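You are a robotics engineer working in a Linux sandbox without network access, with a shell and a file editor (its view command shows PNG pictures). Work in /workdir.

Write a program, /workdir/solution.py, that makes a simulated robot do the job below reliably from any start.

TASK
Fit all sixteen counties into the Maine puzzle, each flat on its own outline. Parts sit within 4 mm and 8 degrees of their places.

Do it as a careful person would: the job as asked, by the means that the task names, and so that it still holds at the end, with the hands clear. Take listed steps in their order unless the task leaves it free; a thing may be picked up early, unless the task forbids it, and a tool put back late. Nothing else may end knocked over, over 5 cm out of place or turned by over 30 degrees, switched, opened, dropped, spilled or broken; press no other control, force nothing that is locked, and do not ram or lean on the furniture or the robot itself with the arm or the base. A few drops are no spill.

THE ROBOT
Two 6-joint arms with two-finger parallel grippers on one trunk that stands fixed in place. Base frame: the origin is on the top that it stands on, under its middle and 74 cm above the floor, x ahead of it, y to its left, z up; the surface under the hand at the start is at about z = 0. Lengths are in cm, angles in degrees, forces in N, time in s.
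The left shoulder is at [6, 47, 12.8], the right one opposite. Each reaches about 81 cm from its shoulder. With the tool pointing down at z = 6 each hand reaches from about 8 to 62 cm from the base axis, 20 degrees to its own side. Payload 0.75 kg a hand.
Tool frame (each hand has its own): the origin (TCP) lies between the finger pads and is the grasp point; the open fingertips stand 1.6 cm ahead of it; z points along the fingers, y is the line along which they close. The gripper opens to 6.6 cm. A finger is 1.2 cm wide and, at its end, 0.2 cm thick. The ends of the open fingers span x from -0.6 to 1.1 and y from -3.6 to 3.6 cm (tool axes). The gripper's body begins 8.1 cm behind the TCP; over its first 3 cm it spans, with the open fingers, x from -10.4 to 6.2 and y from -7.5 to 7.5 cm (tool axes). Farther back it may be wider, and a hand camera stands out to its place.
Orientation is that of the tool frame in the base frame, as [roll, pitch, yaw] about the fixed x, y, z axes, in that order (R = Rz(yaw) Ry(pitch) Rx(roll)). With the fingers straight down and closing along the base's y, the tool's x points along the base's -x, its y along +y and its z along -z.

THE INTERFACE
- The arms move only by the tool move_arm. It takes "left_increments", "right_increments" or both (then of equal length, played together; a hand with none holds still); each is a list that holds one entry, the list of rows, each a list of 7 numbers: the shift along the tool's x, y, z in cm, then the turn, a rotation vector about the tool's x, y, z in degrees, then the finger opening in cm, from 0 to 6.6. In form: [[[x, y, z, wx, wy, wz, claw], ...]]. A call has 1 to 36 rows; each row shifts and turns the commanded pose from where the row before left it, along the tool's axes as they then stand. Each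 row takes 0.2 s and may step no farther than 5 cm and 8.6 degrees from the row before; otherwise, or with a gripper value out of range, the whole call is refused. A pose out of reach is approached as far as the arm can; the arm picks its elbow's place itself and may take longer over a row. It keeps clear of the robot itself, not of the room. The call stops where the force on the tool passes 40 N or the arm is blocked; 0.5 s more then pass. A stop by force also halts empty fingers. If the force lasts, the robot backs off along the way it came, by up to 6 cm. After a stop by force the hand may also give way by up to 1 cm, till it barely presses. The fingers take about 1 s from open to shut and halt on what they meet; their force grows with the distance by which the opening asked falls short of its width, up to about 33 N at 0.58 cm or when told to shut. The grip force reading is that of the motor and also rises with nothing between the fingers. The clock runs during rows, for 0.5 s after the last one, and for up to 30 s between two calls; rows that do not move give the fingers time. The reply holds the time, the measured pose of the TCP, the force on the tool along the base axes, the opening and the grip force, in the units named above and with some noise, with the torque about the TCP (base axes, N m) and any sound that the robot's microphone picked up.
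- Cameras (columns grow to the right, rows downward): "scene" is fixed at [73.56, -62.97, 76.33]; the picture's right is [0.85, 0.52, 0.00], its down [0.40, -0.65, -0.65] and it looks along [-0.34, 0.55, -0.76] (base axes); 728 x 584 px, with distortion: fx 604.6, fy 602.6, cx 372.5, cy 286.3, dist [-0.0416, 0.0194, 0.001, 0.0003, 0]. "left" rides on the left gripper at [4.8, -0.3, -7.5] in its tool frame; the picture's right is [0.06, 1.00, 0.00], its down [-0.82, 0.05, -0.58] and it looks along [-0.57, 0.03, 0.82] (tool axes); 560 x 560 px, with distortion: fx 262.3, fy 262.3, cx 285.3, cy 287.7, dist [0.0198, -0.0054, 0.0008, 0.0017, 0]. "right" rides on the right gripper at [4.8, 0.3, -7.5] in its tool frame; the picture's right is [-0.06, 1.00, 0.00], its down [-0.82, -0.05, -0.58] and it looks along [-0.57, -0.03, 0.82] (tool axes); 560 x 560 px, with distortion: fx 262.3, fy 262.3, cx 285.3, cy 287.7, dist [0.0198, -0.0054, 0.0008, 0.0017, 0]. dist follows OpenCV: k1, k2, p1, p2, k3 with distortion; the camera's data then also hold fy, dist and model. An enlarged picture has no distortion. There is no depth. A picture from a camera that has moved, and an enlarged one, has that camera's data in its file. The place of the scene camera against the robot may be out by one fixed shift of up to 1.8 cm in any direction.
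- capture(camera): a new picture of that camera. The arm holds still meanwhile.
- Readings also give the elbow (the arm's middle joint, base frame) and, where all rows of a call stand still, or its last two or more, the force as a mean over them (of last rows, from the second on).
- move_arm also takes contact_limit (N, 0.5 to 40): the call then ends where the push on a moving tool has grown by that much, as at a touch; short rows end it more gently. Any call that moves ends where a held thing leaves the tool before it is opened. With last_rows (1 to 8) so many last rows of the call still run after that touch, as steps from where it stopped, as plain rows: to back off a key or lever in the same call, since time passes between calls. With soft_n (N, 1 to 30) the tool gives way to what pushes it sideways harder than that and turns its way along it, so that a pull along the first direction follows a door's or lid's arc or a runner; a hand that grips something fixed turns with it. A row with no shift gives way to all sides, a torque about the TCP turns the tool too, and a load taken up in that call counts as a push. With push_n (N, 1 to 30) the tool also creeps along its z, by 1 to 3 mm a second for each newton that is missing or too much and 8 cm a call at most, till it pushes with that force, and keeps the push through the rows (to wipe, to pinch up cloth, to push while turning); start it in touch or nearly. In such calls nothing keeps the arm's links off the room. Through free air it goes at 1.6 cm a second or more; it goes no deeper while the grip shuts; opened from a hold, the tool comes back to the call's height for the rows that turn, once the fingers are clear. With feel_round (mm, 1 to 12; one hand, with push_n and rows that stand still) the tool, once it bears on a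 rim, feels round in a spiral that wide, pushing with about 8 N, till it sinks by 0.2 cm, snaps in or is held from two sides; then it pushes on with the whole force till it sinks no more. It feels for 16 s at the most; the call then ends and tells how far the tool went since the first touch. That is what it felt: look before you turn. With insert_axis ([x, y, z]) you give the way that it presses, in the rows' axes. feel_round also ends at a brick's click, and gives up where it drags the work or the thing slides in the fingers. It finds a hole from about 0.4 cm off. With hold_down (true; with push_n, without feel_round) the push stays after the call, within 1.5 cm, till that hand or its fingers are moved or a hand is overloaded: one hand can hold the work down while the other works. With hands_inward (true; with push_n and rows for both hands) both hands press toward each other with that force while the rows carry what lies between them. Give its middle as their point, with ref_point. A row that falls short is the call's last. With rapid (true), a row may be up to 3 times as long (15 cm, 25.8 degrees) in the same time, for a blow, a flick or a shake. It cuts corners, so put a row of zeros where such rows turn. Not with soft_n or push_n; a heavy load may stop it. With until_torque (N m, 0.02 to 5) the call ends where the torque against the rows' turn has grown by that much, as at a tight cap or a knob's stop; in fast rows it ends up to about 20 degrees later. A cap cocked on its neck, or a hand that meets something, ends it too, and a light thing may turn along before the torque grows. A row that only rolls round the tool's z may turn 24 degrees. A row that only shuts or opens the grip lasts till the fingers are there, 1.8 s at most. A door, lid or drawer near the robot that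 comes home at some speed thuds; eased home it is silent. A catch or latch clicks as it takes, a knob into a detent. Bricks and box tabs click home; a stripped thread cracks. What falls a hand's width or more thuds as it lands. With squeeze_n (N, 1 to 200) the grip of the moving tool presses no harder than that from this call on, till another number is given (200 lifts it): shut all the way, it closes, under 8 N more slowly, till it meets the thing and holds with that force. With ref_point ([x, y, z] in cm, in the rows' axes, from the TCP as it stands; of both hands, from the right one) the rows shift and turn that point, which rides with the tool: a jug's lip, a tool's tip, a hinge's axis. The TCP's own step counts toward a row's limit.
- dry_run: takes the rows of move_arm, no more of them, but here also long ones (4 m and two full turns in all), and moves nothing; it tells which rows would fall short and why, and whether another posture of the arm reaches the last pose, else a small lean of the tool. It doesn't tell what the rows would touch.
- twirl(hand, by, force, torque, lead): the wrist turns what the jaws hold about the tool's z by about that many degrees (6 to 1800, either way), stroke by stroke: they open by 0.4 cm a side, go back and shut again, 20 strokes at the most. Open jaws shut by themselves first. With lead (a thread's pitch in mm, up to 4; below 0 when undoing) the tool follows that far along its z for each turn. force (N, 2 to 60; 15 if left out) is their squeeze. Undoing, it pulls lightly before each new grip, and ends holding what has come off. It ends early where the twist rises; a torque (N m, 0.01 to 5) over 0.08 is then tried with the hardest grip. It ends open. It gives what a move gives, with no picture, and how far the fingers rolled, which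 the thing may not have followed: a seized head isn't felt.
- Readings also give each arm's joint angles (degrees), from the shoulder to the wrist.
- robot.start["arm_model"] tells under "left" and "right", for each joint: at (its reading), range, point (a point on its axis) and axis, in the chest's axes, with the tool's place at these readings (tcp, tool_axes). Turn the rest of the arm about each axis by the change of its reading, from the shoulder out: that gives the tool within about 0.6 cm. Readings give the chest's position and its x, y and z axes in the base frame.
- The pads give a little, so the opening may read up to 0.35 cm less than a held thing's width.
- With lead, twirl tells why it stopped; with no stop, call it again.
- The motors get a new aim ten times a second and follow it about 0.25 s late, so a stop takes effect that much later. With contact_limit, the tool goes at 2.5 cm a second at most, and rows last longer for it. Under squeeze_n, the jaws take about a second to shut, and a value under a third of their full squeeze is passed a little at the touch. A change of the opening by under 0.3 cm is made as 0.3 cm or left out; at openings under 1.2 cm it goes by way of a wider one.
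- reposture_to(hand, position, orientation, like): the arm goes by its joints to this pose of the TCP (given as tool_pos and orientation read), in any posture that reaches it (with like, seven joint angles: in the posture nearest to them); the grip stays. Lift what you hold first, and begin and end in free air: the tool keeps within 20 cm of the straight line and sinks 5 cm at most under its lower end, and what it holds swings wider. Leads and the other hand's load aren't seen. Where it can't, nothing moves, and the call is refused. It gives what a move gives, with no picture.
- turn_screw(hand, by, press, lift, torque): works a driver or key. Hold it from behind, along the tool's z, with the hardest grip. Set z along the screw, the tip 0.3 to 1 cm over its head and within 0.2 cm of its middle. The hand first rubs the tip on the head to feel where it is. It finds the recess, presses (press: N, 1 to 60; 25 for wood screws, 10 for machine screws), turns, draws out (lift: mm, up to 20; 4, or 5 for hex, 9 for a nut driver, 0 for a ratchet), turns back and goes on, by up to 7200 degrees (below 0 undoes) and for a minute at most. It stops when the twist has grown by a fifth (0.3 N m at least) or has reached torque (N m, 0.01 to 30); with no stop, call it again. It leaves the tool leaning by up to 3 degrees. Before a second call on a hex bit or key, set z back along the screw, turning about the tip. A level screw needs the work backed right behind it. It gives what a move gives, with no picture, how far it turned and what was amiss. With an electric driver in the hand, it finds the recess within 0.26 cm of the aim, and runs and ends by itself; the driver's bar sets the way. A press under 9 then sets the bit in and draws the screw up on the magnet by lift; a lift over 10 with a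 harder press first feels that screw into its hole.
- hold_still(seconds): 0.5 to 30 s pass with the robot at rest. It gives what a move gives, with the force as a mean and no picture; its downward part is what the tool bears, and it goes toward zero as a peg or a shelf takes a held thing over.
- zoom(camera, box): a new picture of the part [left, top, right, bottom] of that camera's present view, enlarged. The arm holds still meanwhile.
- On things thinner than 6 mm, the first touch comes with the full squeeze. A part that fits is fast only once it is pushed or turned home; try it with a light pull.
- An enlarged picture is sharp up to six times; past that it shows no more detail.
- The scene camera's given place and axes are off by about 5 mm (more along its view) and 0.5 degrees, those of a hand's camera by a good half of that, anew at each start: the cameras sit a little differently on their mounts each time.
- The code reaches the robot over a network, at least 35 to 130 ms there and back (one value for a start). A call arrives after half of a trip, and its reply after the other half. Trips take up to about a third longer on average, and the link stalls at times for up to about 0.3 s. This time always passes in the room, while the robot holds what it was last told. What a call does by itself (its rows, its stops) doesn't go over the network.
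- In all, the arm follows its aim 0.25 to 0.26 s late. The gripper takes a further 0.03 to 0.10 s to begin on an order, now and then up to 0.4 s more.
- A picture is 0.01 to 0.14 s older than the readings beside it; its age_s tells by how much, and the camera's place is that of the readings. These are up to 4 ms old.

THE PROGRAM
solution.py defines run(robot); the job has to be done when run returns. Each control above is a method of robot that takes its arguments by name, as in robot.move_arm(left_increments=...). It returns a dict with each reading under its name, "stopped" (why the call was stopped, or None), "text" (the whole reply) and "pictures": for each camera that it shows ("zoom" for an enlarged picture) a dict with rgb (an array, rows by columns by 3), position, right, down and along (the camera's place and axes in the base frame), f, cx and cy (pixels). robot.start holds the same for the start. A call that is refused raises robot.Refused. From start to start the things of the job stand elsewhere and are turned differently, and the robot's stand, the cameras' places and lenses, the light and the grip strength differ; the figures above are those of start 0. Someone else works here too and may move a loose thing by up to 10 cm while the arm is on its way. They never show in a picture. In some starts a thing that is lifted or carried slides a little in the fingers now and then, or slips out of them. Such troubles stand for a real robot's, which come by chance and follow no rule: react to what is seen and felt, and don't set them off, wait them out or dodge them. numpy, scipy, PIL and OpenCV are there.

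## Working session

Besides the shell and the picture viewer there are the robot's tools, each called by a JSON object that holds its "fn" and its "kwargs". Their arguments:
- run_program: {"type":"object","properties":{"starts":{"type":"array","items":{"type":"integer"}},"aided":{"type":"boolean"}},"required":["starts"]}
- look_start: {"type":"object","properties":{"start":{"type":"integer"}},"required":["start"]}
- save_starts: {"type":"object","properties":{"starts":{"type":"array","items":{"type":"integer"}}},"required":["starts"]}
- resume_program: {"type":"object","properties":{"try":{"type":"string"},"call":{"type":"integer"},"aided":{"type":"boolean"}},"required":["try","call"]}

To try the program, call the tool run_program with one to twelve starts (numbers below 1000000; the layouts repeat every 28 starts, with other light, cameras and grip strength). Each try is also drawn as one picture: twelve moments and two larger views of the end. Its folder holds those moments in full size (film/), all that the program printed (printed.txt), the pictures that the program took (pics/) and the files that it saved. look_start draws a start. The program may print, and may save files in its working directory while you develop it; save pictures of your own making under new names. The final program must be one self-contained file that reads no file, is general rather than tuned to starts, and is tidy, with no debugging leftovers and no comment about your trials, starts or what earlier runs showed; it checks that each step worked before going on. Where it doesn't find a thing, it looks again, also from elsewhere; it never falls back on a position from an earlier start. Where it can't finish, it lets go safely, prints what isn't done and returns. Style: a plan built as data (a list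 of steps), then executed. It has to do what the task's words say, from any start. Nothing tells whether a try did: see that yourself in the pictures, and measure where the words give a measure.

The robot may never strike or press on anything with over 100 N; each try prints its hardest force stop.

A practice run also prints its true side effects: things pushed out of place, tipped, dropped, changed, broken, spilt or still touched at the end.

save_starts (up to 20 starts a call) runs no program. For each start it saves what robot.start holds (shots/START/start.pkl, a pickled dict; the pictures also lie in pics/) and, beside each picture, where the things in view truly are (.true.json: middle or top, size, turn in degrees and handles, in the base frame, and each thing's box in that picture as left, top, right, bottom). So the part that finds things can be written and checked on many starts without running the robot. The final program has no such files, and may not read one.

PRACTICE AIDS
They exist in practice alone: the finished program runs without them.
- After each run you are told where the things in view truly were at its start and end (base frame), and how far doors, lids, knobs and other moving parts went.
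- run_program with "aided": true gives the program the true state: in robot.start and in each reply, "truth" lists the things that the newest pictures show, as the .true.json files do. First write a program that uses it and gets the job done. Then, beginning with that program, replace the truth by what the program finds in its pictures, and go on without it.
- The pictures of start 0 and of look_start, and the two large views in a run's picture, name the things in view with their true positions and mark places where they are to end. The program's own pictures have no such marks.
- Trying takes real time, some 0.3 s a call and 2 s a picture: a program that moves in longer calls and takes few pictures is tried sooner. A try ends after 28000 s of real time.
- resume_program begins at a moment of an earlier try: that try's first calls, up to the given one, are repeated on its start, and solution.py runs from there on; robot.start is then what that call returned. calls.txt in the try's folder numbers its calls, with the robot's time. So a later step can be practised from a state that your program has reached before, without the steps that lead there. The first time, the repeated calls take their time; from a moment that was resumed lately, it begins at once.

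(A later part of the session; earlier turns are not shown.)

{"fn": "run_program", "kwargs": {"starts": [1036,1037,1038,1039,1040,1041,1042,1043,1044,1045,1046,1047]}}

```text
start 1036: the program ran to its end; ended at 855 s after 685 calls; force stops 0; side effects: none; picture: runs/037_start1036/film.png
truly, at the start (base frame, cm): puzzle frame middle [43.4, 2.9, 1.3], turned 89.0 degrees; aroostook piece middle [51.1, -26.3, 1.9], turned 75.0 degrees; somerset piece middle [48.9, 43.9, 1.9], turned 161.0 degrees; piscataquis piece middle [35.5, -18.9, 1.9], turned 103.0 degrees; penobscot piece middle [46.6, 26.8, 1.9], turned 26.0 degrees; washington piece middle [33.6, -30.4, 1.9], turned 124.0 degrees; oxford piece middle [27.2, 35.8, 1.9], turned 178.0 degrees; franklin piece middle [45.2, -37.1, 1.9], turned 63.0 degrees; hancock piece middle [33.7, 38.7, 1.9], turned 87.0 degrees; kennebec piece middle [57.7, -40.2, 1.9], turned -172.0 degrees; waldo piece middle [32.9, 31.8, 1.9], turned 173.0 degrees; cumberland piece middle [46.6, -14.9, 1.9], turned 91.0 degrees; york piece middle [59.7, 24.6, 1.9], turned -41.0 degrees; androscoggin piece middle [54.2, -14.7, 1.9], turned 121.0 degrees; lincoln piece middle [60.1, 37.7, 1.9], turned -100.0 degrees; sagadahoc piece middle [36.0, -38.4, 1.9], turned 98.0 degrees
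truly, at the end (base frame, cm): puzzle frame middle [43.4, 2.9, 1.3], turned 89.0 degrees; aroostook piece middle [34.8, 3.6, 2.6], turned 89.0 degrees; somerset piece middle [40.6, -1.7, 2.6], turned 88.0 degrees; piscataquis piece middle [39.6, 1.8, 2.6], turned 89.0 degrees; penobscot piece middle [41.5, 5.2, 2.6], turned 89.0 degrees; washington piece middle [45.0, 10.4, 2.6], turned 89.0 degrees; oxford piece middle [48.1, -6.2, 2.6], turned 89.0 degrees; franklin piece middle [44.6, -4.1, 2.6], turned 89.0 degrees; hancock piece middle [47.1, 6.7, 2.6], turned 89.0 degrees; kennebec piece middle [49.2, -0.7, 2.6], turned 89.0 degrees; waldo piece middle [48.2, 3.0, 2.6], turned 89.0 degrees; cumberland piece middle [53.8, -4.2, 2.6], turned 89.0 degrees; york piece middle [55.9, -5.9, 2.6], turned 89.0 degrees; androscoggin piece middle [50.5, -3.5, 2.6], turned 89.0 degrees; lincoln piece middle [52.3, 1.4, 2.6], turned 87.0 degrees; sagadahoc piece middle [53.3, -1.2, 2.6], turned 88.0 degrees
All sixteen counties are in place.

start 1037: the program ran to its end; ended at 964 s after 748 calls; force stops 0; side effects: none; picture: runs/037_start1037/film.png
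truly, at the start (base frame, cm): puzzle frame middle [39.5, 7.0, 1.3], turned 90.0 degrees; aroostook piece middle [47.8, -22.0, 1.9], turned 76.0 degrees; somerset piece middle [45.0, 48.1, 1.9], turned -68.0 degrees; piscataquis piece middle [23.4, -17.4, 1.9], turned 89.0 degrees; penobscot piece middle [39.6, 27.0, 1.9], turned -81.0 degrees; washington piece middle [23.7, -29.6, 1.9], turned 26.0 degrees; oxford piece middle [24.9, 27.9, 1.9], turned 7.0 degrees; franklin piece middle [45.5, -35.2, 1.9], turned -11.0 degrees; hancock piece middle [29.0, 42.5, 1.9], turned 89.0 degrees; kennebec piece middle [52.2, -34.2, 1.9], turned 47.0 degrees; waldo piece middle [21.5, 39.2, 1.7], turned 89.0 degrees; cumberland piece middle [43.1, -10.8, 1.9], turned 92.0 degrees; york piece middle [41.6, 37.5, 1.9], turned 52.0 degrees; androscoggin piece middle [35.4, -10.0, 1.9], turned 23.0 degrees; lincoln piece middle [51.7, 27.2, 1.9], turned -67.0 degrees; sagadahoc piece middle [33.0, -34.5, 1.9], turned 99.0 degrees
truly, at the end (base frame, cm): puzzle frame middle [39.5, 7.0, 1.3], turned 90.0 degrees; aroostook piece middle [30.9, 7.5, 2.6], turned 90.0 degrees; somerset piece middle [36.8, 2.4, 2.6], turned 90.0 degrees; piscataquis piece middle [35.6, 5.8, 2.6], turned 90.0 degrees; penobscot piece middle [37.6, 9.3, 2.6], turned 91.0 degrees; washington piece middle [40.8, 14.5, 2.6], turned 90.0 degrees; oxford piece middle [44.5, -2.0, 2.6], turned 90.0 degrees; franklin piece middle [40.8, -0.1, 2.6], turned 90.0 degrees; hancock piece middle [43.1, 10.9, 2.6], turned 90.0 degrees; kennebec piece middle [45.3, 3.4, 2.6], turned 90.0 degrees; waldo piece middle [44.5, 7.1, 2.6], turned 89.0 degrees; cumberland piece middle [50.1, 0.2, 2.6], turned 90.0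 degrees; york piece middle [52.2, -1.5, 2.6], turned 90.0 degrees; androscoggin piece middle [46.8, 0.7, 2.6], turned 90.0 degrees; lincoln piece middle [48.4, 5.7, 2.6], turned 89.0 degrees; sagadahoc piece middle [49.4, 3.1, 2.6], turned 90.0 degrees
All sixteen counties are in place.

start 1038: the program ran to its end; ended at 994 s after 772 calls; force stops 0; side effects: none; picture: runs/037_start1038/film.png
truly, at the start (base frame, cm): puzzle frame middle [49.5, 7.0, 1.3], turned 90.0 degrees; aroostook piece middle [57.8, -22.0, 1.9], turned 76.0 degrees; somerset piece middle [48.4, 46.8, 1.9], turned 41.0 degrees; piscataquis piece middle [36.8, -10.7, 1.9], turned 86.0 degrees; penobscot piece middle [51.1, 27.9, 1.9], turned 114.0 degrees; washington piece middle [31.4, -22.9, 1.7], turned 134.0 degrees; oxford piece middle [35.2, 33.4, 1.9], turned -66.0 degrees; franklin piece middle [52.1, -33.0, 1.9], turned 64.0 degrees; hancock piece middle [30.1, 42.9, 1.6], turned 124.0 degrees; kennebec piece middle [62.6, -29.9, 1.9], turned 55.0 degrees; waldo piece middle [33.8, 24.1, 1.9], turned -155.0 degrees; cumberland piece middle [53.1, -10.8, 1.9], turned 92.0 degrees; york piece middle [60.3, 35.0, 1.9], turned 53.0 degrees; androscoggin piece middle [60.7, -10.4, 1.9], turned 122.0 degrees; lincoln piece middle [64.7, 27.2, 1.9], turned 25.0 degrees; sagadahoc piece middle [34.8, -35.3, 1.9], turned 83.0 degrees
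truly, at the end (base frame, cm): puzzle frame middle [46.5, 7.4, 1.3], turned 90.0 degrees; aroostook piece middle [37.9, 7.9, 2.6], turned 90.0 degrees; somerset piece middle [43.8, 2.8, 2.6], turned 90.0 degrees; piscataquis piece middle [42.6, 6.2, 2.6], turned 90.0 degrees; penobscot piece middle [44.6, 9.6, 2.6], turned 90.0 degrees; washington piece middle [47.8, 14.9, 2.6], turned 90.0 degrees; oxford piece middle [51.4, -1.6, 2.6], turned 90.0 degrees; franklin piece middle [47.8, 0.4, 2.6], turned 90.0 degrees; hancock piece middle [50.1, 11.2, 2.6], turned 90.0 degrees; kennebec piece middle [52.3, 3.9, 2.6], turned 90.0 degrees; waldo piece middle [51.5, 7.5, 2.6], turned 90.0 degrees; cumberland piece middle [57.0, 0.7, 2.6], turned 89.0 degrees; york piece middle [59.2, -1.1, 2.6], turned 90.0 degrees; androscoggin piece middle [53.7, 1.1, 2.6], turned 90.0 degrees; lincoln piece middle [55.4, 6.1, 2.6], turned 90.0 degrees; sagadahoc piece middle [56.4, 3.6, 2.6], turned 90.0 degrees
All sixteen counties are in place.

start 1039: the program ran to its end; ended at 1071 s after 838 calls; force stops 0; side effects: none; picture: runs/037_start1039/film.png
truly, at the start (base frame, cm): puzzle frame middle [44.5, 2.0, 1.3], turned 90.0 degrees; aroostook piece middle [52.8, -27.0, 1.9], turned 76.0 degrees; somerset piece middle [48.2, 44.0, 1.9], turned -93.0 degrees; piscataquis piece middle [14.6, -23.0, 1.3], turned -50.0 degrees; penobscot piece middle [43.6, 26.7, 1.9], turned 77.0 degrees; washington piece middle [37.8, -23.0, 1.9], turned -176.0 degrees; oxford piece middle [34.0, 40.0, 1.9], turned 116.0 degrees; franklin piece middle [47.1, -38.0, 1.9], turned 64.0 degrees; hancock piece middle [26.3, 26.2, 1.7], turned -84.0 degrees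; kennebec piece middle [57.6, -34.9, 1.9], turned 55.0 degrees; waldo piece middle [16.5, 30.6, 1.3], turned -62.0 degrees; cumberland piece middle [48.1, -15.8, 1.9], turned 92.0 degrees; york piece middle [60.8, 30.5, 1.9], turned -128.0 degrees; androscoggin piece middle [57.5, -15.8, 1.9], turned -77.0 degrees; lincoln piece middle [57.0, 19.3, 1.9], turned 110.0 degrees; sagadahoc piece middle [38.0, -39.5, 1.9], turned 99.0 degrees
truly, at the end (base frame, cm): puzzle frame middle [44.6, 2.1, 1.3], turned 90.0 degrees; aroostook piece middle [36.0, 2.5, 2.6], turned 90.0 degrees; somerset piece middle [41.9, -2.6, 2.6], turned 90.0 degrees; piscataquis piece middle [40.7, 0.8, 2.6], turned 90.0 degrees; penobscot piece middle [42.6, 4.3, 2.6], turned 91.0 degrees; washington piece middle [45.9, 9.6, 2.6], turned 90.0 degrees; oxford piece middle [49.6, -7.0, 2.6], turned 90.0 degrees; franklin piece middle [46.3, -4.8, 2.6], turned 90.0 degrees; hancock piece middle [48.2, 5.9, 2.6], turned 90.0 degrees; kennebec piece middle [50.5, -1.4, 2.6], turned 90.0 degrees; waldo piece middle [49.6, 2.2, 2.6], turned 90.0 degrees; cumberland piece middle [55.2, -4.8, 2.6], turned 90.0 degrees; york piece middle [57.4, -6.4, 2.6], turned 90.0 degrees; androscoggin piece middle [52.0, -4.2, 2.6], turned 89.0 degrees; lincoln piece middle [53.5, 0.7, 2.6], turned 90.0 degrees; sagadahoc piece middle [54.6, -1.7, 2.6], turned 90.0 degrees
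All sixteen counties are in place.

start 1040: the program ran to its end; ended at 260 s after 143 calls; force stops 0; side effects: none; picture: runs/037_start1040/film.png
truly, at the start (base frame, cm): puzzle frame middle [49.5, 7.0, 1.3], turned 90.0 degrees; aroostook piece middle [57.8, -22.0, 1.9], turned 76.0 degrees; somerset piece middle [53.4, 44.3, 1.9], turned 62.0 degrees; piscataquis piece middle [38.4, -15.4, 1.9], turned -127.0 degrees; penobscot piece middle [51.1, 27.9, 1.9], turned 114.0 degrees; washington piece middle [40.4, -26.6, 1.9], turned 125.0 degrees; oxford piece middle [42.0, 36.4, 1.9], turned 93.0 degrees; franklin piece middle [52.1, -33.0, 1.9], turned 64.0 degrees; hancock piece middle [36.3, 44.3, 1.9], turned -162.0 degrees; kennebec piece middle [62.2, -33.9, 1.9], turned -164.0 degrees; waldo piece middle [18.9, 42.1, 1.3], turned 39.0 degrees; cumberland piece middle [53.1, -10.8, 1.9], turned 92.0 degrees; york piece middle [64.6, 38.1, 1.9], turned 16.0 degrees; androscoggin piece middle [60.7, -10.4, 1.9], turned 122.0 degrees; lincoln piece middle [65.2, 26.4, 1.9], turned -165.0 degrees; sagadahoc piece middle [43.0, -34.5, 1.9], turned 99.0 degrees
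truly, at the end (base frame, cm): puzzle frame middle [49.5, 7.0, 1.3], turned 90.0 degrees; aroostook piece middle [57.8, -22.0, 1.9], turned 76.0 degrees; somerset piece middle [53.4, 44.3, 1.9], turned 62.0 degrees; piscataquis piece middle [38.4, -15.4, 1.9], turned -127.0 degrees; penobscot piece middle [51.1, 27.9, 1.9], turned 114.0 degrees; washington piece middle [40.4, -26.6, 1.9], turned 125.0 degrees; oxford piece middle [42.0, 36.4, 1.9], turned 93.0 degrees; franklin piece middle [52.1, -33.0, 1.9], turned 64.0 degrees; hancock piece middle [36.3, 44.3, 1.9], turned -162.0 degrees; kennebec piece middle [62.2, -33.9, 1.9], turned -164.0 degrees; waldo piece middle [18.9, 42.1, 1.3], turned 39.0 degrees; cumberland piece middle [53.1, -10.8, 1.9], turned 92.0 degrees; york piece middle [64.6, 38.1, 1.9], turned 16.0 degrees; androscoggin piece middle [60.7, -10.4, 1.9], turned 122.0 degrees; lincoln piece middle [65.2, 26.4, 1.9], turned -165.0 degrees; sagadahoc piece middle [43.0, -34.5, 1.9], turned 99.0 degrees
Stopped: the step calibrate does not work.
Not in place: York, Oxford, Cumberland, Sagadahoc, Lincoln, Knox, Androscoggin, Aroostook, Washington, Hancock, Penobscot, Piscataquis, Somerset, Waldo, Kennebec, Franklin

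start 1041: the program ran to its end; ended at 931 s after 724 calls; force stops 0; side effects: none; picture: runs/037_start1041/film.png
truly, at the start (base frame, cm): puzzle frame middle [49.4, -2.3, 1.3], turned 91.0 degrees; aroostook piece middle [58.3, -31.1, 1.9], turned 77.0 degrees; somerset piece middle [50.1, 38.9, 1.9], turned 101.0 degrees; piscataquis piece middle [34.5, -22.5, 1.9], turned 103.0 degrees; penobscot piece middle [49.0, 24.9, 1.9], turned -75.0 degrees; washington piece middle [39.2, -32.6, 1.9], turned -169.0 degrees; oxford piece middle [17.1, 33.7, 1.3], turned -161.0 degrees; franklin piece middle [52.9, -42.2, 1.9], turned 65.0 degrees; hancock piece middle [38.2, 33.0, 1.9], turned 90.0 degrees; kennebec piece middle [63.3, -42.6, 1.9], turned -15.0 degrees; waldo piece middle [36.6, 27.0, 1.9], turned 17.0 degrees; cumberland piece middle [44.6, -20.1, 1.9], turned -149.0 degrees; york piece middle [59.6, 26.0, 1.9], turned 54.0 degrees; androscoggin piece middle [66.3, -19.0, 1.9], turned -180.0 degrees; lincoln piece middle [61.3, 19.6, 1.9], turned 76.0 degrees; sagadahoc piece middle [39.1, -43.4, 1.9], turned 96.0 degrees
truly, at the end (base frame, cm): puzzle frame middle [49.4, -2.3, 1.3], turned 91.0 degrees; aroostook piece middle [40.8, -2.0, 2.6], turned 92.0 degrees; somerset piece middle [46.9, -7.0, 2.6], turned 91.0 degrees; piscataquis piece middle [45.6, -3.6, 2.6], turned 91.0 degrees; penobscot piece middle [47.5, -0.1, 2.6], turned 91.0 degrees; washington piece middle [50.6, 5.3, 2.6], turned 91.0 degrees; oxford piece middle [54.5, -11.2, 2.6], turned 91.0 degrees; franklin piece middle [50.9, -9.3, 2.6], turned 91.0 degrees; hancock piece middle [53.0, 1.5, 2.6], turned 91.0 degrees; kennebec piece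 middle [55.4, -5.7, 2.6], turned 92.0 degrees; waldo piece middle [54.4, -2.1, 2.6], turned 91.0 degrees; cumberland piece middle [60.1, -8.8, 2.6], turned 92.0 degrees; york piece middle [62.4, -10.5, 2.6], turned 92.0 degrees; androscoggin piece middle [56.9, -8.4, 2.6], turned 92.0 degrees; lincoln piece middle [58.3, -3.4, 2.6], turned 90.0 degrees; sagadahoc piece middle [59.5, -5.9, 2.6], turned 91.0 degrees
All sixteen counties are in place.

start 1042: the program ran to its end; ended at 1024 s after 769 calls; force stops 0; side effects: none; picture: runs/037_start1042/film.png
truly, at the start (base frame, cm): puzzle frame middle [49.9, 7.9, 1.3], turned 90.0 degrees; aroostook piece middle [58.0, -21.3, 1.9], turned 76.0 degrees; somerset piece middle [53.8, 47.1, 1.9], turned -11.0 degrees; piscataquis piece middle [37.3, -20.1, 1.9], turned 91.0 degrees; penobscot piece middle [51.7, 28.8, 1.9], turned 113.0 degrees; washington piece middle [35.6, -28.1, 1.9], turned 88.0 degrees; oxford piece middle [42.7, 37.3, 1.9], turned 92.0 degrees; franklin piece middle [52.3, -32.2, 1.9], turned 64.0 degrees; hancock piece middle [42.2, 43.9, 1.9], turned -103.0 degrees; kennebec piece middle [62.7, -29.2, 1.9], turned 55.0 degrees; waldo piece middle [29.5, 46.0, 1.3], turned 28.0 degrees; cumberland piece middle [53.4, -10.0, 1.9], turned 92.0 degrees; york piece middle [63.2, 36.2, 1.9], turned -28.0 degrees; androscoggin piece middle [46.4, -21.8, 1.9], turned -137.0 degrees; lincoln piece middle [62.6, 25.0, 1.9], turned 110.0 degrees; sagadahoc piece middle [35.5, -34.9, 1.9], turned 167.0 degrees
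truly, at the end (base frame, cm): puzzle frame middle [49.9, 7.9, 1.3], turned 90.0 degrees; aroostook piece middle [41.3, 8.4, 2.6], turned 90.0 degrees; somerset piece middle [47.2, 3.2, 2.6], turned 89.0 degrees; piscataquis piece middle [46.1, 6.7, 2.6], turned 89.0 degrees; penobscot piece middle [48.0, 10.1, 2.6], turned 90.0 degrees; washington piece middle [51.3, 15.3, 2.6], turned 90.0 degrees; oxford piece middle [54.8, -1.2, 2.6], turned 90.0 degrees; franklin piece middle [51.3, 0.8, 2.6], turned 90.0 degrees; hancock piece middle [53.5, 11.6, 2.6], turned 90.0 degrees; kennebec piece middle [55.8, 4.3, 2.6], turned 90.0 degrees; waldo piece middle [54.8, 7.9, 2.6], turned 90.0 degrees; cumberland piece middle [60.4, 1.0, 2.6], turned 90.0 degrees; york piece middle [62.6, -0.8, 2.6], turned 89.0 degrees; androscoggin piece middle [57.1, 1.5, 2.6], turned 90.0 degrees; lincoln piece middle [58.8, 6.4, 2.6], turned 89.0 degrees; sagadahoc piece middle [59.9, 3.8, 2.6], turned 89.0 degrees
All sixteen counties are in place.

start 1043: the program ran to its end; ended at 954 s after 773 calls; force stops 0; side effects: none; picture: runs/037_start1043/film.png
truly, at the start (base frame, cm): puzzle frame middle [44.5, 2.0, 1.3], turned 90.0 degrees; aroostook piece middle [52.8, -27.0, 1.9], turned 76.0 degrees; somerset piece middle [48.4, 39.3, 1.9], turned 62.0 degrees; piscataquis piece middle [28.2, -20.6, 1.9], turned -117.0 degrees; penobscot piece middle [44.0, 22.6, 1.9], turned 100.0 degrees; washington piece middle [30.1, -31.9, 1.9], turned -92.0 degrees; oxford piece middle [37.0, 31.4, 1.9], turned 93.0 degrees; franklin piece middle [47.1, -38.0, 1.9], turned 64.0 degrees; hancock piece middle [26.3, 33.8, 1.7], turned -107.0 degrees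; kennebec piece middle [57.6, -34.9, 1.9], turned 55.0 degrees; waldo piece middle [17.8, 30.6, 1.3], turned -168.0 degrees; cumberland piece middle [40.8, -21.3, 1.9], turned 163.0 degrees; york piece middle [58.4, 24.3, 1.9], turned 94.0 degrees; androscoggin piece middle [55.7, -15.4, 1.9], turned 122.0 degrees; lincoln piece middle [59.3, 18.4, 1.9], turned -32.0 degrees; sagadahoc piece middle [39.9, -29.7, 1.9], turned 11.0 degrees
truly, at the end (base frame, cm): puzzle frame middle [44.6, 2.0, 1.3], turned 90.0 degrees; aroostook piece middle [36.0, 2.5, 2.6], turned 90.0 degrees; somerset piece middle [41.9, -2.6, 2.6], turned 90.0 degrees; piscataquis piece middle [40.6, 0.8, 2.6], turned 90.0 degrees; penobscot piece middle [42.7, 4.3, 2.6], turned 90.0 degrees; washington piece middle [45.9, 9.5, 2.6], turned 90.0 degrees; oxford piece middle [49.5, -7.0, 2.6], turned 90.0 degrees; franklin piece middle [46.0, -5.0, 2.6], turned 91.0 degrees; hancock piece middle [48.1, 5.8, 2.6], turned 90.0 degrees; kennebec piece middle [50.4, -1.5, 2.6], turned 89.0 degrees; waldo piece middle [49.5, 2.1, 2.6], turned 89.0 degrees; cumberland piece middle [55.1, -4.8, 2.6], turned 90.0 degrees; york piece middle [57.3, -6.4, 2.6], turned 90.0 degrees; androscoggin piece middle [51.8, -4.2, 2.6], turned 90.0 degrees; lincoln piece middle [53.5, 0.6, 2.6], turned 89.0 degrees; sagadahoc piece middle [54.6, -1.9, 2.6], turned 90.0 degrees
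All sixteen counties are in place.

start 1044: the program ran to its end; ended at 825 s after 657 calls; force stops 0; side effects: none; picture: runs/037_start1044/film.png
truly, at the start (base frame, cm): puzzle frame middle [35.2, 2.8, 1.3], turned 91.0 degrees; aroostook piece middle [44.0, -26.1, 1.9], turned 77.0 degrees; somerset piece middle [37.9, 42.6, 1.9], turned -49.0 degrees; piscataquis piece middle [27.6, -27.2, 1.9], turned 1.0 degrees; penobscot piece middle [36.4, 23.8, 1.9], turned 115.0 degrees; washington piece middle [18.1, -35.5, 1.8], turned -111.0 degrees; oxford piece middle [27.2, 32.0, 1.9], turned 94.0 degrees; franklin piece middle [38.6, -37.2, 1.9], turned 65.0 degrees; hancock piece middle [14.8, 32.3, 1.6], turned -74.0 degrees; kennebec piece middle [48.7, -38.0, 1.9], turned -33.0 degrees; waldo piece middle [21.9, 23.5, 1.9], turned -26.0 degrees; cumberland piece middle [39.1, -14.9, 1.9], turned 93.0 degrees; york piece middle [49.2, 44.4, 1.9], turned 15.0 degrees; androscoggin piece middle [46.7, -14.4, 1.9], turned 123.0 degrees; lincoln piece middle [51.0, 24.1, 1.9], turned 5.0 degrees; sagadahoc piece middle [29.5, -38.8, 1.9], turned 100.0 degrees
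truly, at the end (base frame, cm): puzzle frame middle [35.2, 2.8, 1.3], turned 91.0 degrees; aroostook piece middle [26.6, 3.1, 2.6], turned 91.0 degrees; somerset piece middle [32.6, -1.9, 2.6], turned 91.0 degrees; piscataquis piece middle [31.3, 1.5, 2.6], turned 92.0 degrees; penobscot piece middle [33.1, 5.0, 2.6], turned 92.0 degrees; washington piece middle [36.3, 10.3, 2.6], turned 91.0 degrees; oxford piece middle [40.2, -6.2, 2.6], turned 91.0 degrees; franklin piece middle [36.7, -4.2, 2.6], turned 91.0 degrees; hancock piece middle [38.6, 6.7, 2.6], turned 91.0 degrees; kennebec piece middle [41.0, -0.5, 2.6], turned 91.0 degrees; waldo piece middle [40.1, 3.0, 2.6], turned 91.0 degrees; cumberland piece middle [45.9, -3.9, 2.6], turned 92.0 degrees; york piece middle [48.1, -5.5, 2.6], turned 92.0 degrees; androscoggin piece middle [42.5, -3.4, 2.6], turned 92.0 degrees; lincoln piece middle [44.1, 1.6, 2.6], turned 90.0 degrees; sagadahoc piece middle [45.2, -0.9, 2.6], turned 91.0 degrees
All sixteen counties are in place.

start 1045: the program ran to its end; ended at 988 s after 808 calls; force stops 0; side effects: none; picture: runs/037_start1045/film.png
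truly, at the start (base frame, cm): puzzle frame middle [48.5, 7.3, 1.3], turned 90.0 degrees; aroostook piece middle [56.6, -21.8, 1.9], turned 76.0 degrees; somerset piece middle [50.9, 43.6, 1.9], turned -174.0 degrees; piscataquis piece middle [38.3, -11.1, 1.9], turned -107.0 degrees; penobscot piece middle [50.2, 28.2, 1.9], turned 113.0 degrees; washington piece middle [32.4, -29.3, 1.9], turned 29.0 degrees; oxford piece middle [31.6, 31.4, 1.9], turned 127.0 degrees; franklin piece middle [50.8, -32.7, 1.9], turned 64.0 degrees; hancock piece middle [38.3, 42.9, 1.9], turned 88.0 degrees; kennebec piece middle [61.2, -29.7, 1.9], turned 55.0 degrees; waldo piece middle [28.7, 40.0, 1.3], turned 74.0 degrees; cumberland piece middle [51.9, -10.5, 1.9], turned 92.0 degrees; york piece middle [61.3, 38.8, 1.9], turned 109.0 degrees; androscoggin piece middle [63.7, -9.7, 1.9], turned 44.0 degrees; lincoln piece middle [62.3, 29.4, 1.9], turned -97.0 degrees; sagadahoc piece middle [41.7, -34.1, 1.9], turned 99.0 degrees
truly, at the end (base frame, cm): puzzle frame middle [48.5, 7.4, 1.3], turned 90.0 degrees; aroostook piece middle [39.8, 7.9, 2.6], turned 90.0 degrees; somerset piece middle [45.8, 2.7, 2.6], turned 90.0 degrees; piscataquis piece middle [44.6, 6.2, 2.6], turned 90.0 degrees; penobscot piece middle [46.5, 9.7, 2.6], turned 90.0 degrees; washington piece middle [49.8, 14.9, 2.6], turned 90.0 degrees; oxford piece middle [53.5, -1.7, 2.6], turned 90.0 degrees; franklin piece middle [49.8, 0.4, 2.6], turned 90.0 degrees; hancock piece middle [52.0, 11.2, 2.6], turned 90.0 degrees; kennebec piece middle [54.3, 3.8, 2.6], turned 89.0 degrees; waldo piece middle [53.4, 7.5, 2.6], turned 90.0 degrees; cumberland piece middle [59.0, 0.5, 2.6], turned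 90.0 degrees; york piece middle [61.2, -1.2, 2.6], turned 90.0 degrees; androscoggin piece middle [55.8, 1.1, 2.6], turned 91.0 degrees; lincoln piece middle [57.4, 6.0, 2.6], turned 89.0 degrees; sagadahoc piece middle [58.4, 3.5, 2.6], turned 90.0 degrees
fit Franklin: out of reach
All sixteen counties are in place.

start 1046: the program ran to its end; ended at 856 s after 728 calls; force stops 0; side effects: none; picture: runs/037_start1046/film.png
truly, at the start (base frame, cm): puzzle frame middle [39.5, -3.0, 1.3], turned 90.0 degrees; aroostook piece middle [47.8, -32.0, 1.9], turned 76.0 degrees; somerset piece middle [42.6, 39.1, 1.9], turned 13.0 degrees; piscataquis piece middle [23.2, -27.2, 1.9], turned 74.0 degrees; penobscot piece middle [34.8, 15.6, 1.9], turned 100.0 degrees; washington piece middle [21.7, -40.8, 1.8], turned 150.0 degrees; oxford piece middle [32.0, 26.4, 1.9], turned 93.0 degrees; franklin piece middle [42.1, -43.0, 1.9], turned 64.0 degrees; hancock piece middle [27.6, 35.2, 1.9], turned 33.0 degrees; kennebec piece middle [51.7, -45.0, 1.9], turned 11.0 degrees; waldo piece middle [24.5, 18.6, 1.9], turned 135.0 degrees; cumberland piece middle [43.1, -20.8, 1.9], turned 92.0 degrees; york piece middle [55.7, 20.6, 1.9], turned 34.0 degrees; androscoggin piece middle [50.7, -20.4, 1.9], turned 122.0 degrees; lincoln piece middle [52.0, 14.3, 1.9], turned 110.0 degrees; sagadahoc piece middle [35.7, -33.5, 1.9], turned -125.0 degrees
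truly, at the end (base frame, cm): puzzle frame middle [37.5, -0.7, 1.3], turned 90.0 degrees; aroostook piece middle [28.9, -0.2, 2.6], turned 90.0 degrees; somerset piece middle [34.8, -5.4, 2.6], turned 90.0 degrees; piscataquis piece middle [33.6, -1.9, 2.6], turned 90.0 degrees; penobscot piece middle [35.6, 1.5, 2.6], turned 90.0 degrees; washington piece middle [38.8, 6.8, 2.6], turned 90.0 degrees; oxford piece middle [42.3, -9.8, 2.6], turned 90.0 degrees; franklin piece middle [38.8, -7.7, 2.6], turned 90.0 degrees; hancock piece middle [41.1, 3.1, 2.6], turned 90.0 degrees; kennebec piece middle [43.3, -4.3, 2.6], turned 90.0 degrees; waldo piece middle [42.4, -0.6, 2.6], turned 90.0 degrees; cumberland piece middle [48.1, -7.6, 2.6], turned 90.0 degrees; york piece middle [50.2, -9.2, 2.6], turned 90.0 degrees; androscoggin piece middle [44.7, -7.1, 2.6], turned 90.0 degrees; lincoln piece middle [46.4, -2.1, 2.6], turned 90.0 degrees; sagadahoc piece middle [47.4, -4.6, 2.6], turned 89.0 degrees
All sixteen counties are in place.

start 1047: the program ran to its end; ended at 1044 s after 798 calls; force stops 0; side effects: none; picture: runs/037_start1047/film.png
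truly, at the start (base frame, cm): puzzle frame middle [49.5, 7.0, 1.3], turned 90.0 degrees; aroostook piece middle [57.8, -22.0, 1.9], turned 76.0 degrees; somerset piece middle [53.4, 44.3, 1.9], turned 62.0 degrees; piscataquis piece middle [36.6, -17.0, 1.9], turned -83.0 degrees; penobscot piece middle [51.1, 27.9, 1.9], turned 114.0 degrees; washington piece middle [40.4, -26.6, 1.9], turned 125.0 degrees; oxford piece middle [42.0, 36.4, 1.9], turned 93.0 degrees; franklin piece middle [56.9, -34.7, 1.9], turned 87.0 degrees; hancock piece middle [35.6, 25.9, 1.9], turned -26.0 degrees; kennebec piece middle [64.7, -33.9, 1.9], turned 51.0 degrees; waldo piece middle [31.3, 36.6, 1.7], turned -38.0 degrees; cumberland piece middle [53.1, -10.8, 1.9], turned 92.0 degrees; york piece middle [65.9, 37.3, 1.9], turned 108.0 degrees; androscoggin piece middle [63.9, -10.0, 1.9], turned -96.0 degrees; lincoln piece middle [62.0, 24.3, 1.9], turned 110.0 degrees; sagadahoc piece middle [39.0, -35.7, 1.9], turned -117.0 degrees
truly, at the end (base frame, cm): puzzle frame middle [49.5, 7.0, 1.3], turned 90.0 degrees; aroostook piece middle [41.0, 7.4, 2.6], turned 90.0 degrees; somerset piece middle [47.0, 2.3, 2.6], turned 90.0 degrees; piscataquis piece middle [45.7, 5.7, 2.6], turned 90.0 degrees; penobscot piece middle [47.6, 9.2, 2.6], turned 90.0 degrees; washington piece middle [50.9, 14.5, 2.6], turned 91.0 degrees; oxford piece middle [54.6, -2.0, 2.6], turned 90.0 degrees; franklin piece middle [50.9, -0.1, 2.6], turned 90.0 degrees; hancock piece middle [53.1, 10.8, 2.6], turned 90.0 degrees; kennebec piece middle [55.4, 3.5, 2.6], turned 89.0 degrees; waldo piece middle [54.4, 7.1, 2.6], turned 90.0 degrees; cumberland piece middle [60.2, 0.2, 2.6], turned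 90.0 degrees; york piece middle [62.3, -1.5, 2.6], turned 90.0 degrees; androscoggin piece middle [56.9, 0.7, 2.6], turned 90.0 degrees; lincoln piece middle [58.5, 5.6, 2.6], turned 88.0 degrees; sagadahoc piece middle [59.5, 3.1, 2.6], turned 90.0 degrees
fit Washington: Washington is gone
All sixteen counties are in place.
```

```bash
cd /workdir && cp solution.py solution_v8.py && ls runs/037_start1040 runs/037_start1040/pics | head -150 && cat runs/037_start1040/printed.txt && cut -c1-150 runs/037_start1040/calls.txt | head -80
```

```text
runs/037_start1040:
calls.txt
film
film.png
pics
printed.txt
solution.py

runs/037_start1040/pics:
000_left.json
000_left.png
000_right.json
000_right.png
000_scene.json
000_scene.png
003_zoom.json
003_zoom.png
004_zoom.json
004_zoom.png
006_zoom.json
006_zoom.png
007_zoom.json
007_zoom.png
008_zoom.json
008_zoom.png
009_zoom.json
009_zoom.png
011_zoom.json
011_zoom.png
014_zoom.json
014_zoom.png
015_zoom.json
015_zoom.png
017_zoom.json
017_zoom.png
018_zoom.json
018_zoom.png
021_zoom.json
021_zoom.png
022_zoom.json
022_zoom.png
026_zoom.json
026_zoom.png
027_zoom.json
027_zoom.png
030_zoom.json
030_zoom.png
031_zoom.json
031_zoom.png
035_zoom.json
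035_zoom.png
036_zoom.json
036_zoom.png
039_zoom.json
039_zoom.png
040_zoom.json
040_zoom.png
042_zoom.json
042_zoom.png
043_zoom.json
043_zoom.png
047_zoom.json
047_zoom.png
050_zoom.json
050_zoom.png
051_zoom.json
051_zoom.png
053_zoom.json
053_zoom.png
054_zoom.json
054_zoom.png
057_zoom.json
057_zoom.png
058_zoom.json
058_zoom.png
062_zoom.json
062_zoom.png
063_zoom.json
063_zoom.png
066_zoom.json
066_zoom.png
067_zoom.json
067_zoom.png
071_zoom.json
071_zoom.png
072_zoom.json
072_zoom.png
075_zoom.json
075_zoom.png
076_zoom.json
076_zoom.png
078_zoom.json
078_zoom.png
079_zoom.json
079_zoom.png
081_zoom.json
081_zoom.png
083_zoom.json
083_zoom.png
085_zoom.json
085_zoom.png
086_zoom.json
086_zoom.png
089_zoom.json
089_zoom.png
090_zoom.json
090_zoom.png
094_zoom.json
094_zoom.png
095_zoom.json
095_zoom.png
098_zoom.json
098_zoom.png
099_zoom.json
099_zoom.png
103_zoom.json
103_zoom.png
104_zoom.json
104_zoom.png
107_zoom.json
107_zoom.png
108_zoom.json
108_zoom.png
110_zoom.json
110_zoom.png
111_zoom.json
111_zoom.png
113_zoom.json
113_zoom.png
114_zoom.json
114_zoom.png
117_zoom.json
117_zoom.png
118_zoom.json
118_zoom.png
120_zoom.json
120_zoom.png
121_zoom.json
121_zoom.png
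125_zoom.json
125_zoom.png
126_zoom.json
126_zoom.png
128_zoom.json
128_zoom.png
129_zoom.json
129_zoom.png
133_zoom.json
133_zoom.png
134_zoom.json
Stopped: the step calibrate does not work.
Not in place: York, Oxford, Cumberland, Sagadahoc, Lincoln, Knox, Androscoggin, Aroostook, Washington, Hancock, Penobscot, Piscataquis, Somerset, Waldo, Kennebec, Franklin
1 1.9 s reposture_to
2 3.7 s reposture_to
3 3.8 s zoom
4 5.7 s zoom
5 5.9 s zoom
6 6.0 s zoom
7 6.1 s zoom
8 6.2 s zoom
9 8.8 s move_arm
10 8.9 s zoom
11 11.7 s move_arm
12 11.8 s zoom
13 11.9 s zoom
14 14.9 s move_arm
15 15.1 s zoom
16 15.2 s zoom
17 20.3 s move_arm
18 20.4 s zoom
19 20.6 s zoom
20 28.8 s move_arm
21 33.6 s move_arm
22 33.7 s zoom
23 33.8 s zoom
24 38.3 s move_arm
25 38.4 s zoom
26 38.5 s zoom
27 46.8 s move_arm
28 49.0 s move_arm
29 49.1 s zoom
30 49.2 s zoom
31 56.7 s move_arm
32 56.8 s zoom
33 56.9 s zoom
34 60.2 s move_arm
35 60.3 s zoom
36 60.4 s zoom
37 63.6 s move_arm
38 66.2 s move_arm
39 66.2 s zoom
40 68.9 s move_arm
41 69.0 s zoom
42 69.1 s zoom
43 72.1 s move_arm
44 72.2 s zoom
45 72.3 s zoom
46 77.3 s move_arm
47 77.4 s zoom
48 77.5 s zoom
49 85.6 s move_arm
50 90.0 s move_arm
51 90.1 s zoom
52 90.2 s zoom
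53 94.6 s move_arm
54 94.7 s zoom
55 94.8 s zoom
56 102.8 s move_arm
57 104.0 s move_arm
58 104.1 s zoom
59 104.2 s zoom
60 111.2 s move_arm
61 111.3 s zoom
62 111.4 s zoom
63 114.7 s move_arm
64 114.8 s zoom
65 114.9 s zoom
66 117.1 s move_arm
67 117.1 s zoom
68 117.2 s zoom
69 120.2 s move_arm
70 120.2 s zoom
71 120.3 s zoom
72 125.3 s move_arm
73 125.4 s zoom
74 125.5 s zoom
75 133.4 s move_arm
76 137.8 s move_arm
77 137.9 s zoom
78 138.0 s zoom
79 142.4 s move_arm
80 142.5 s zoom
```

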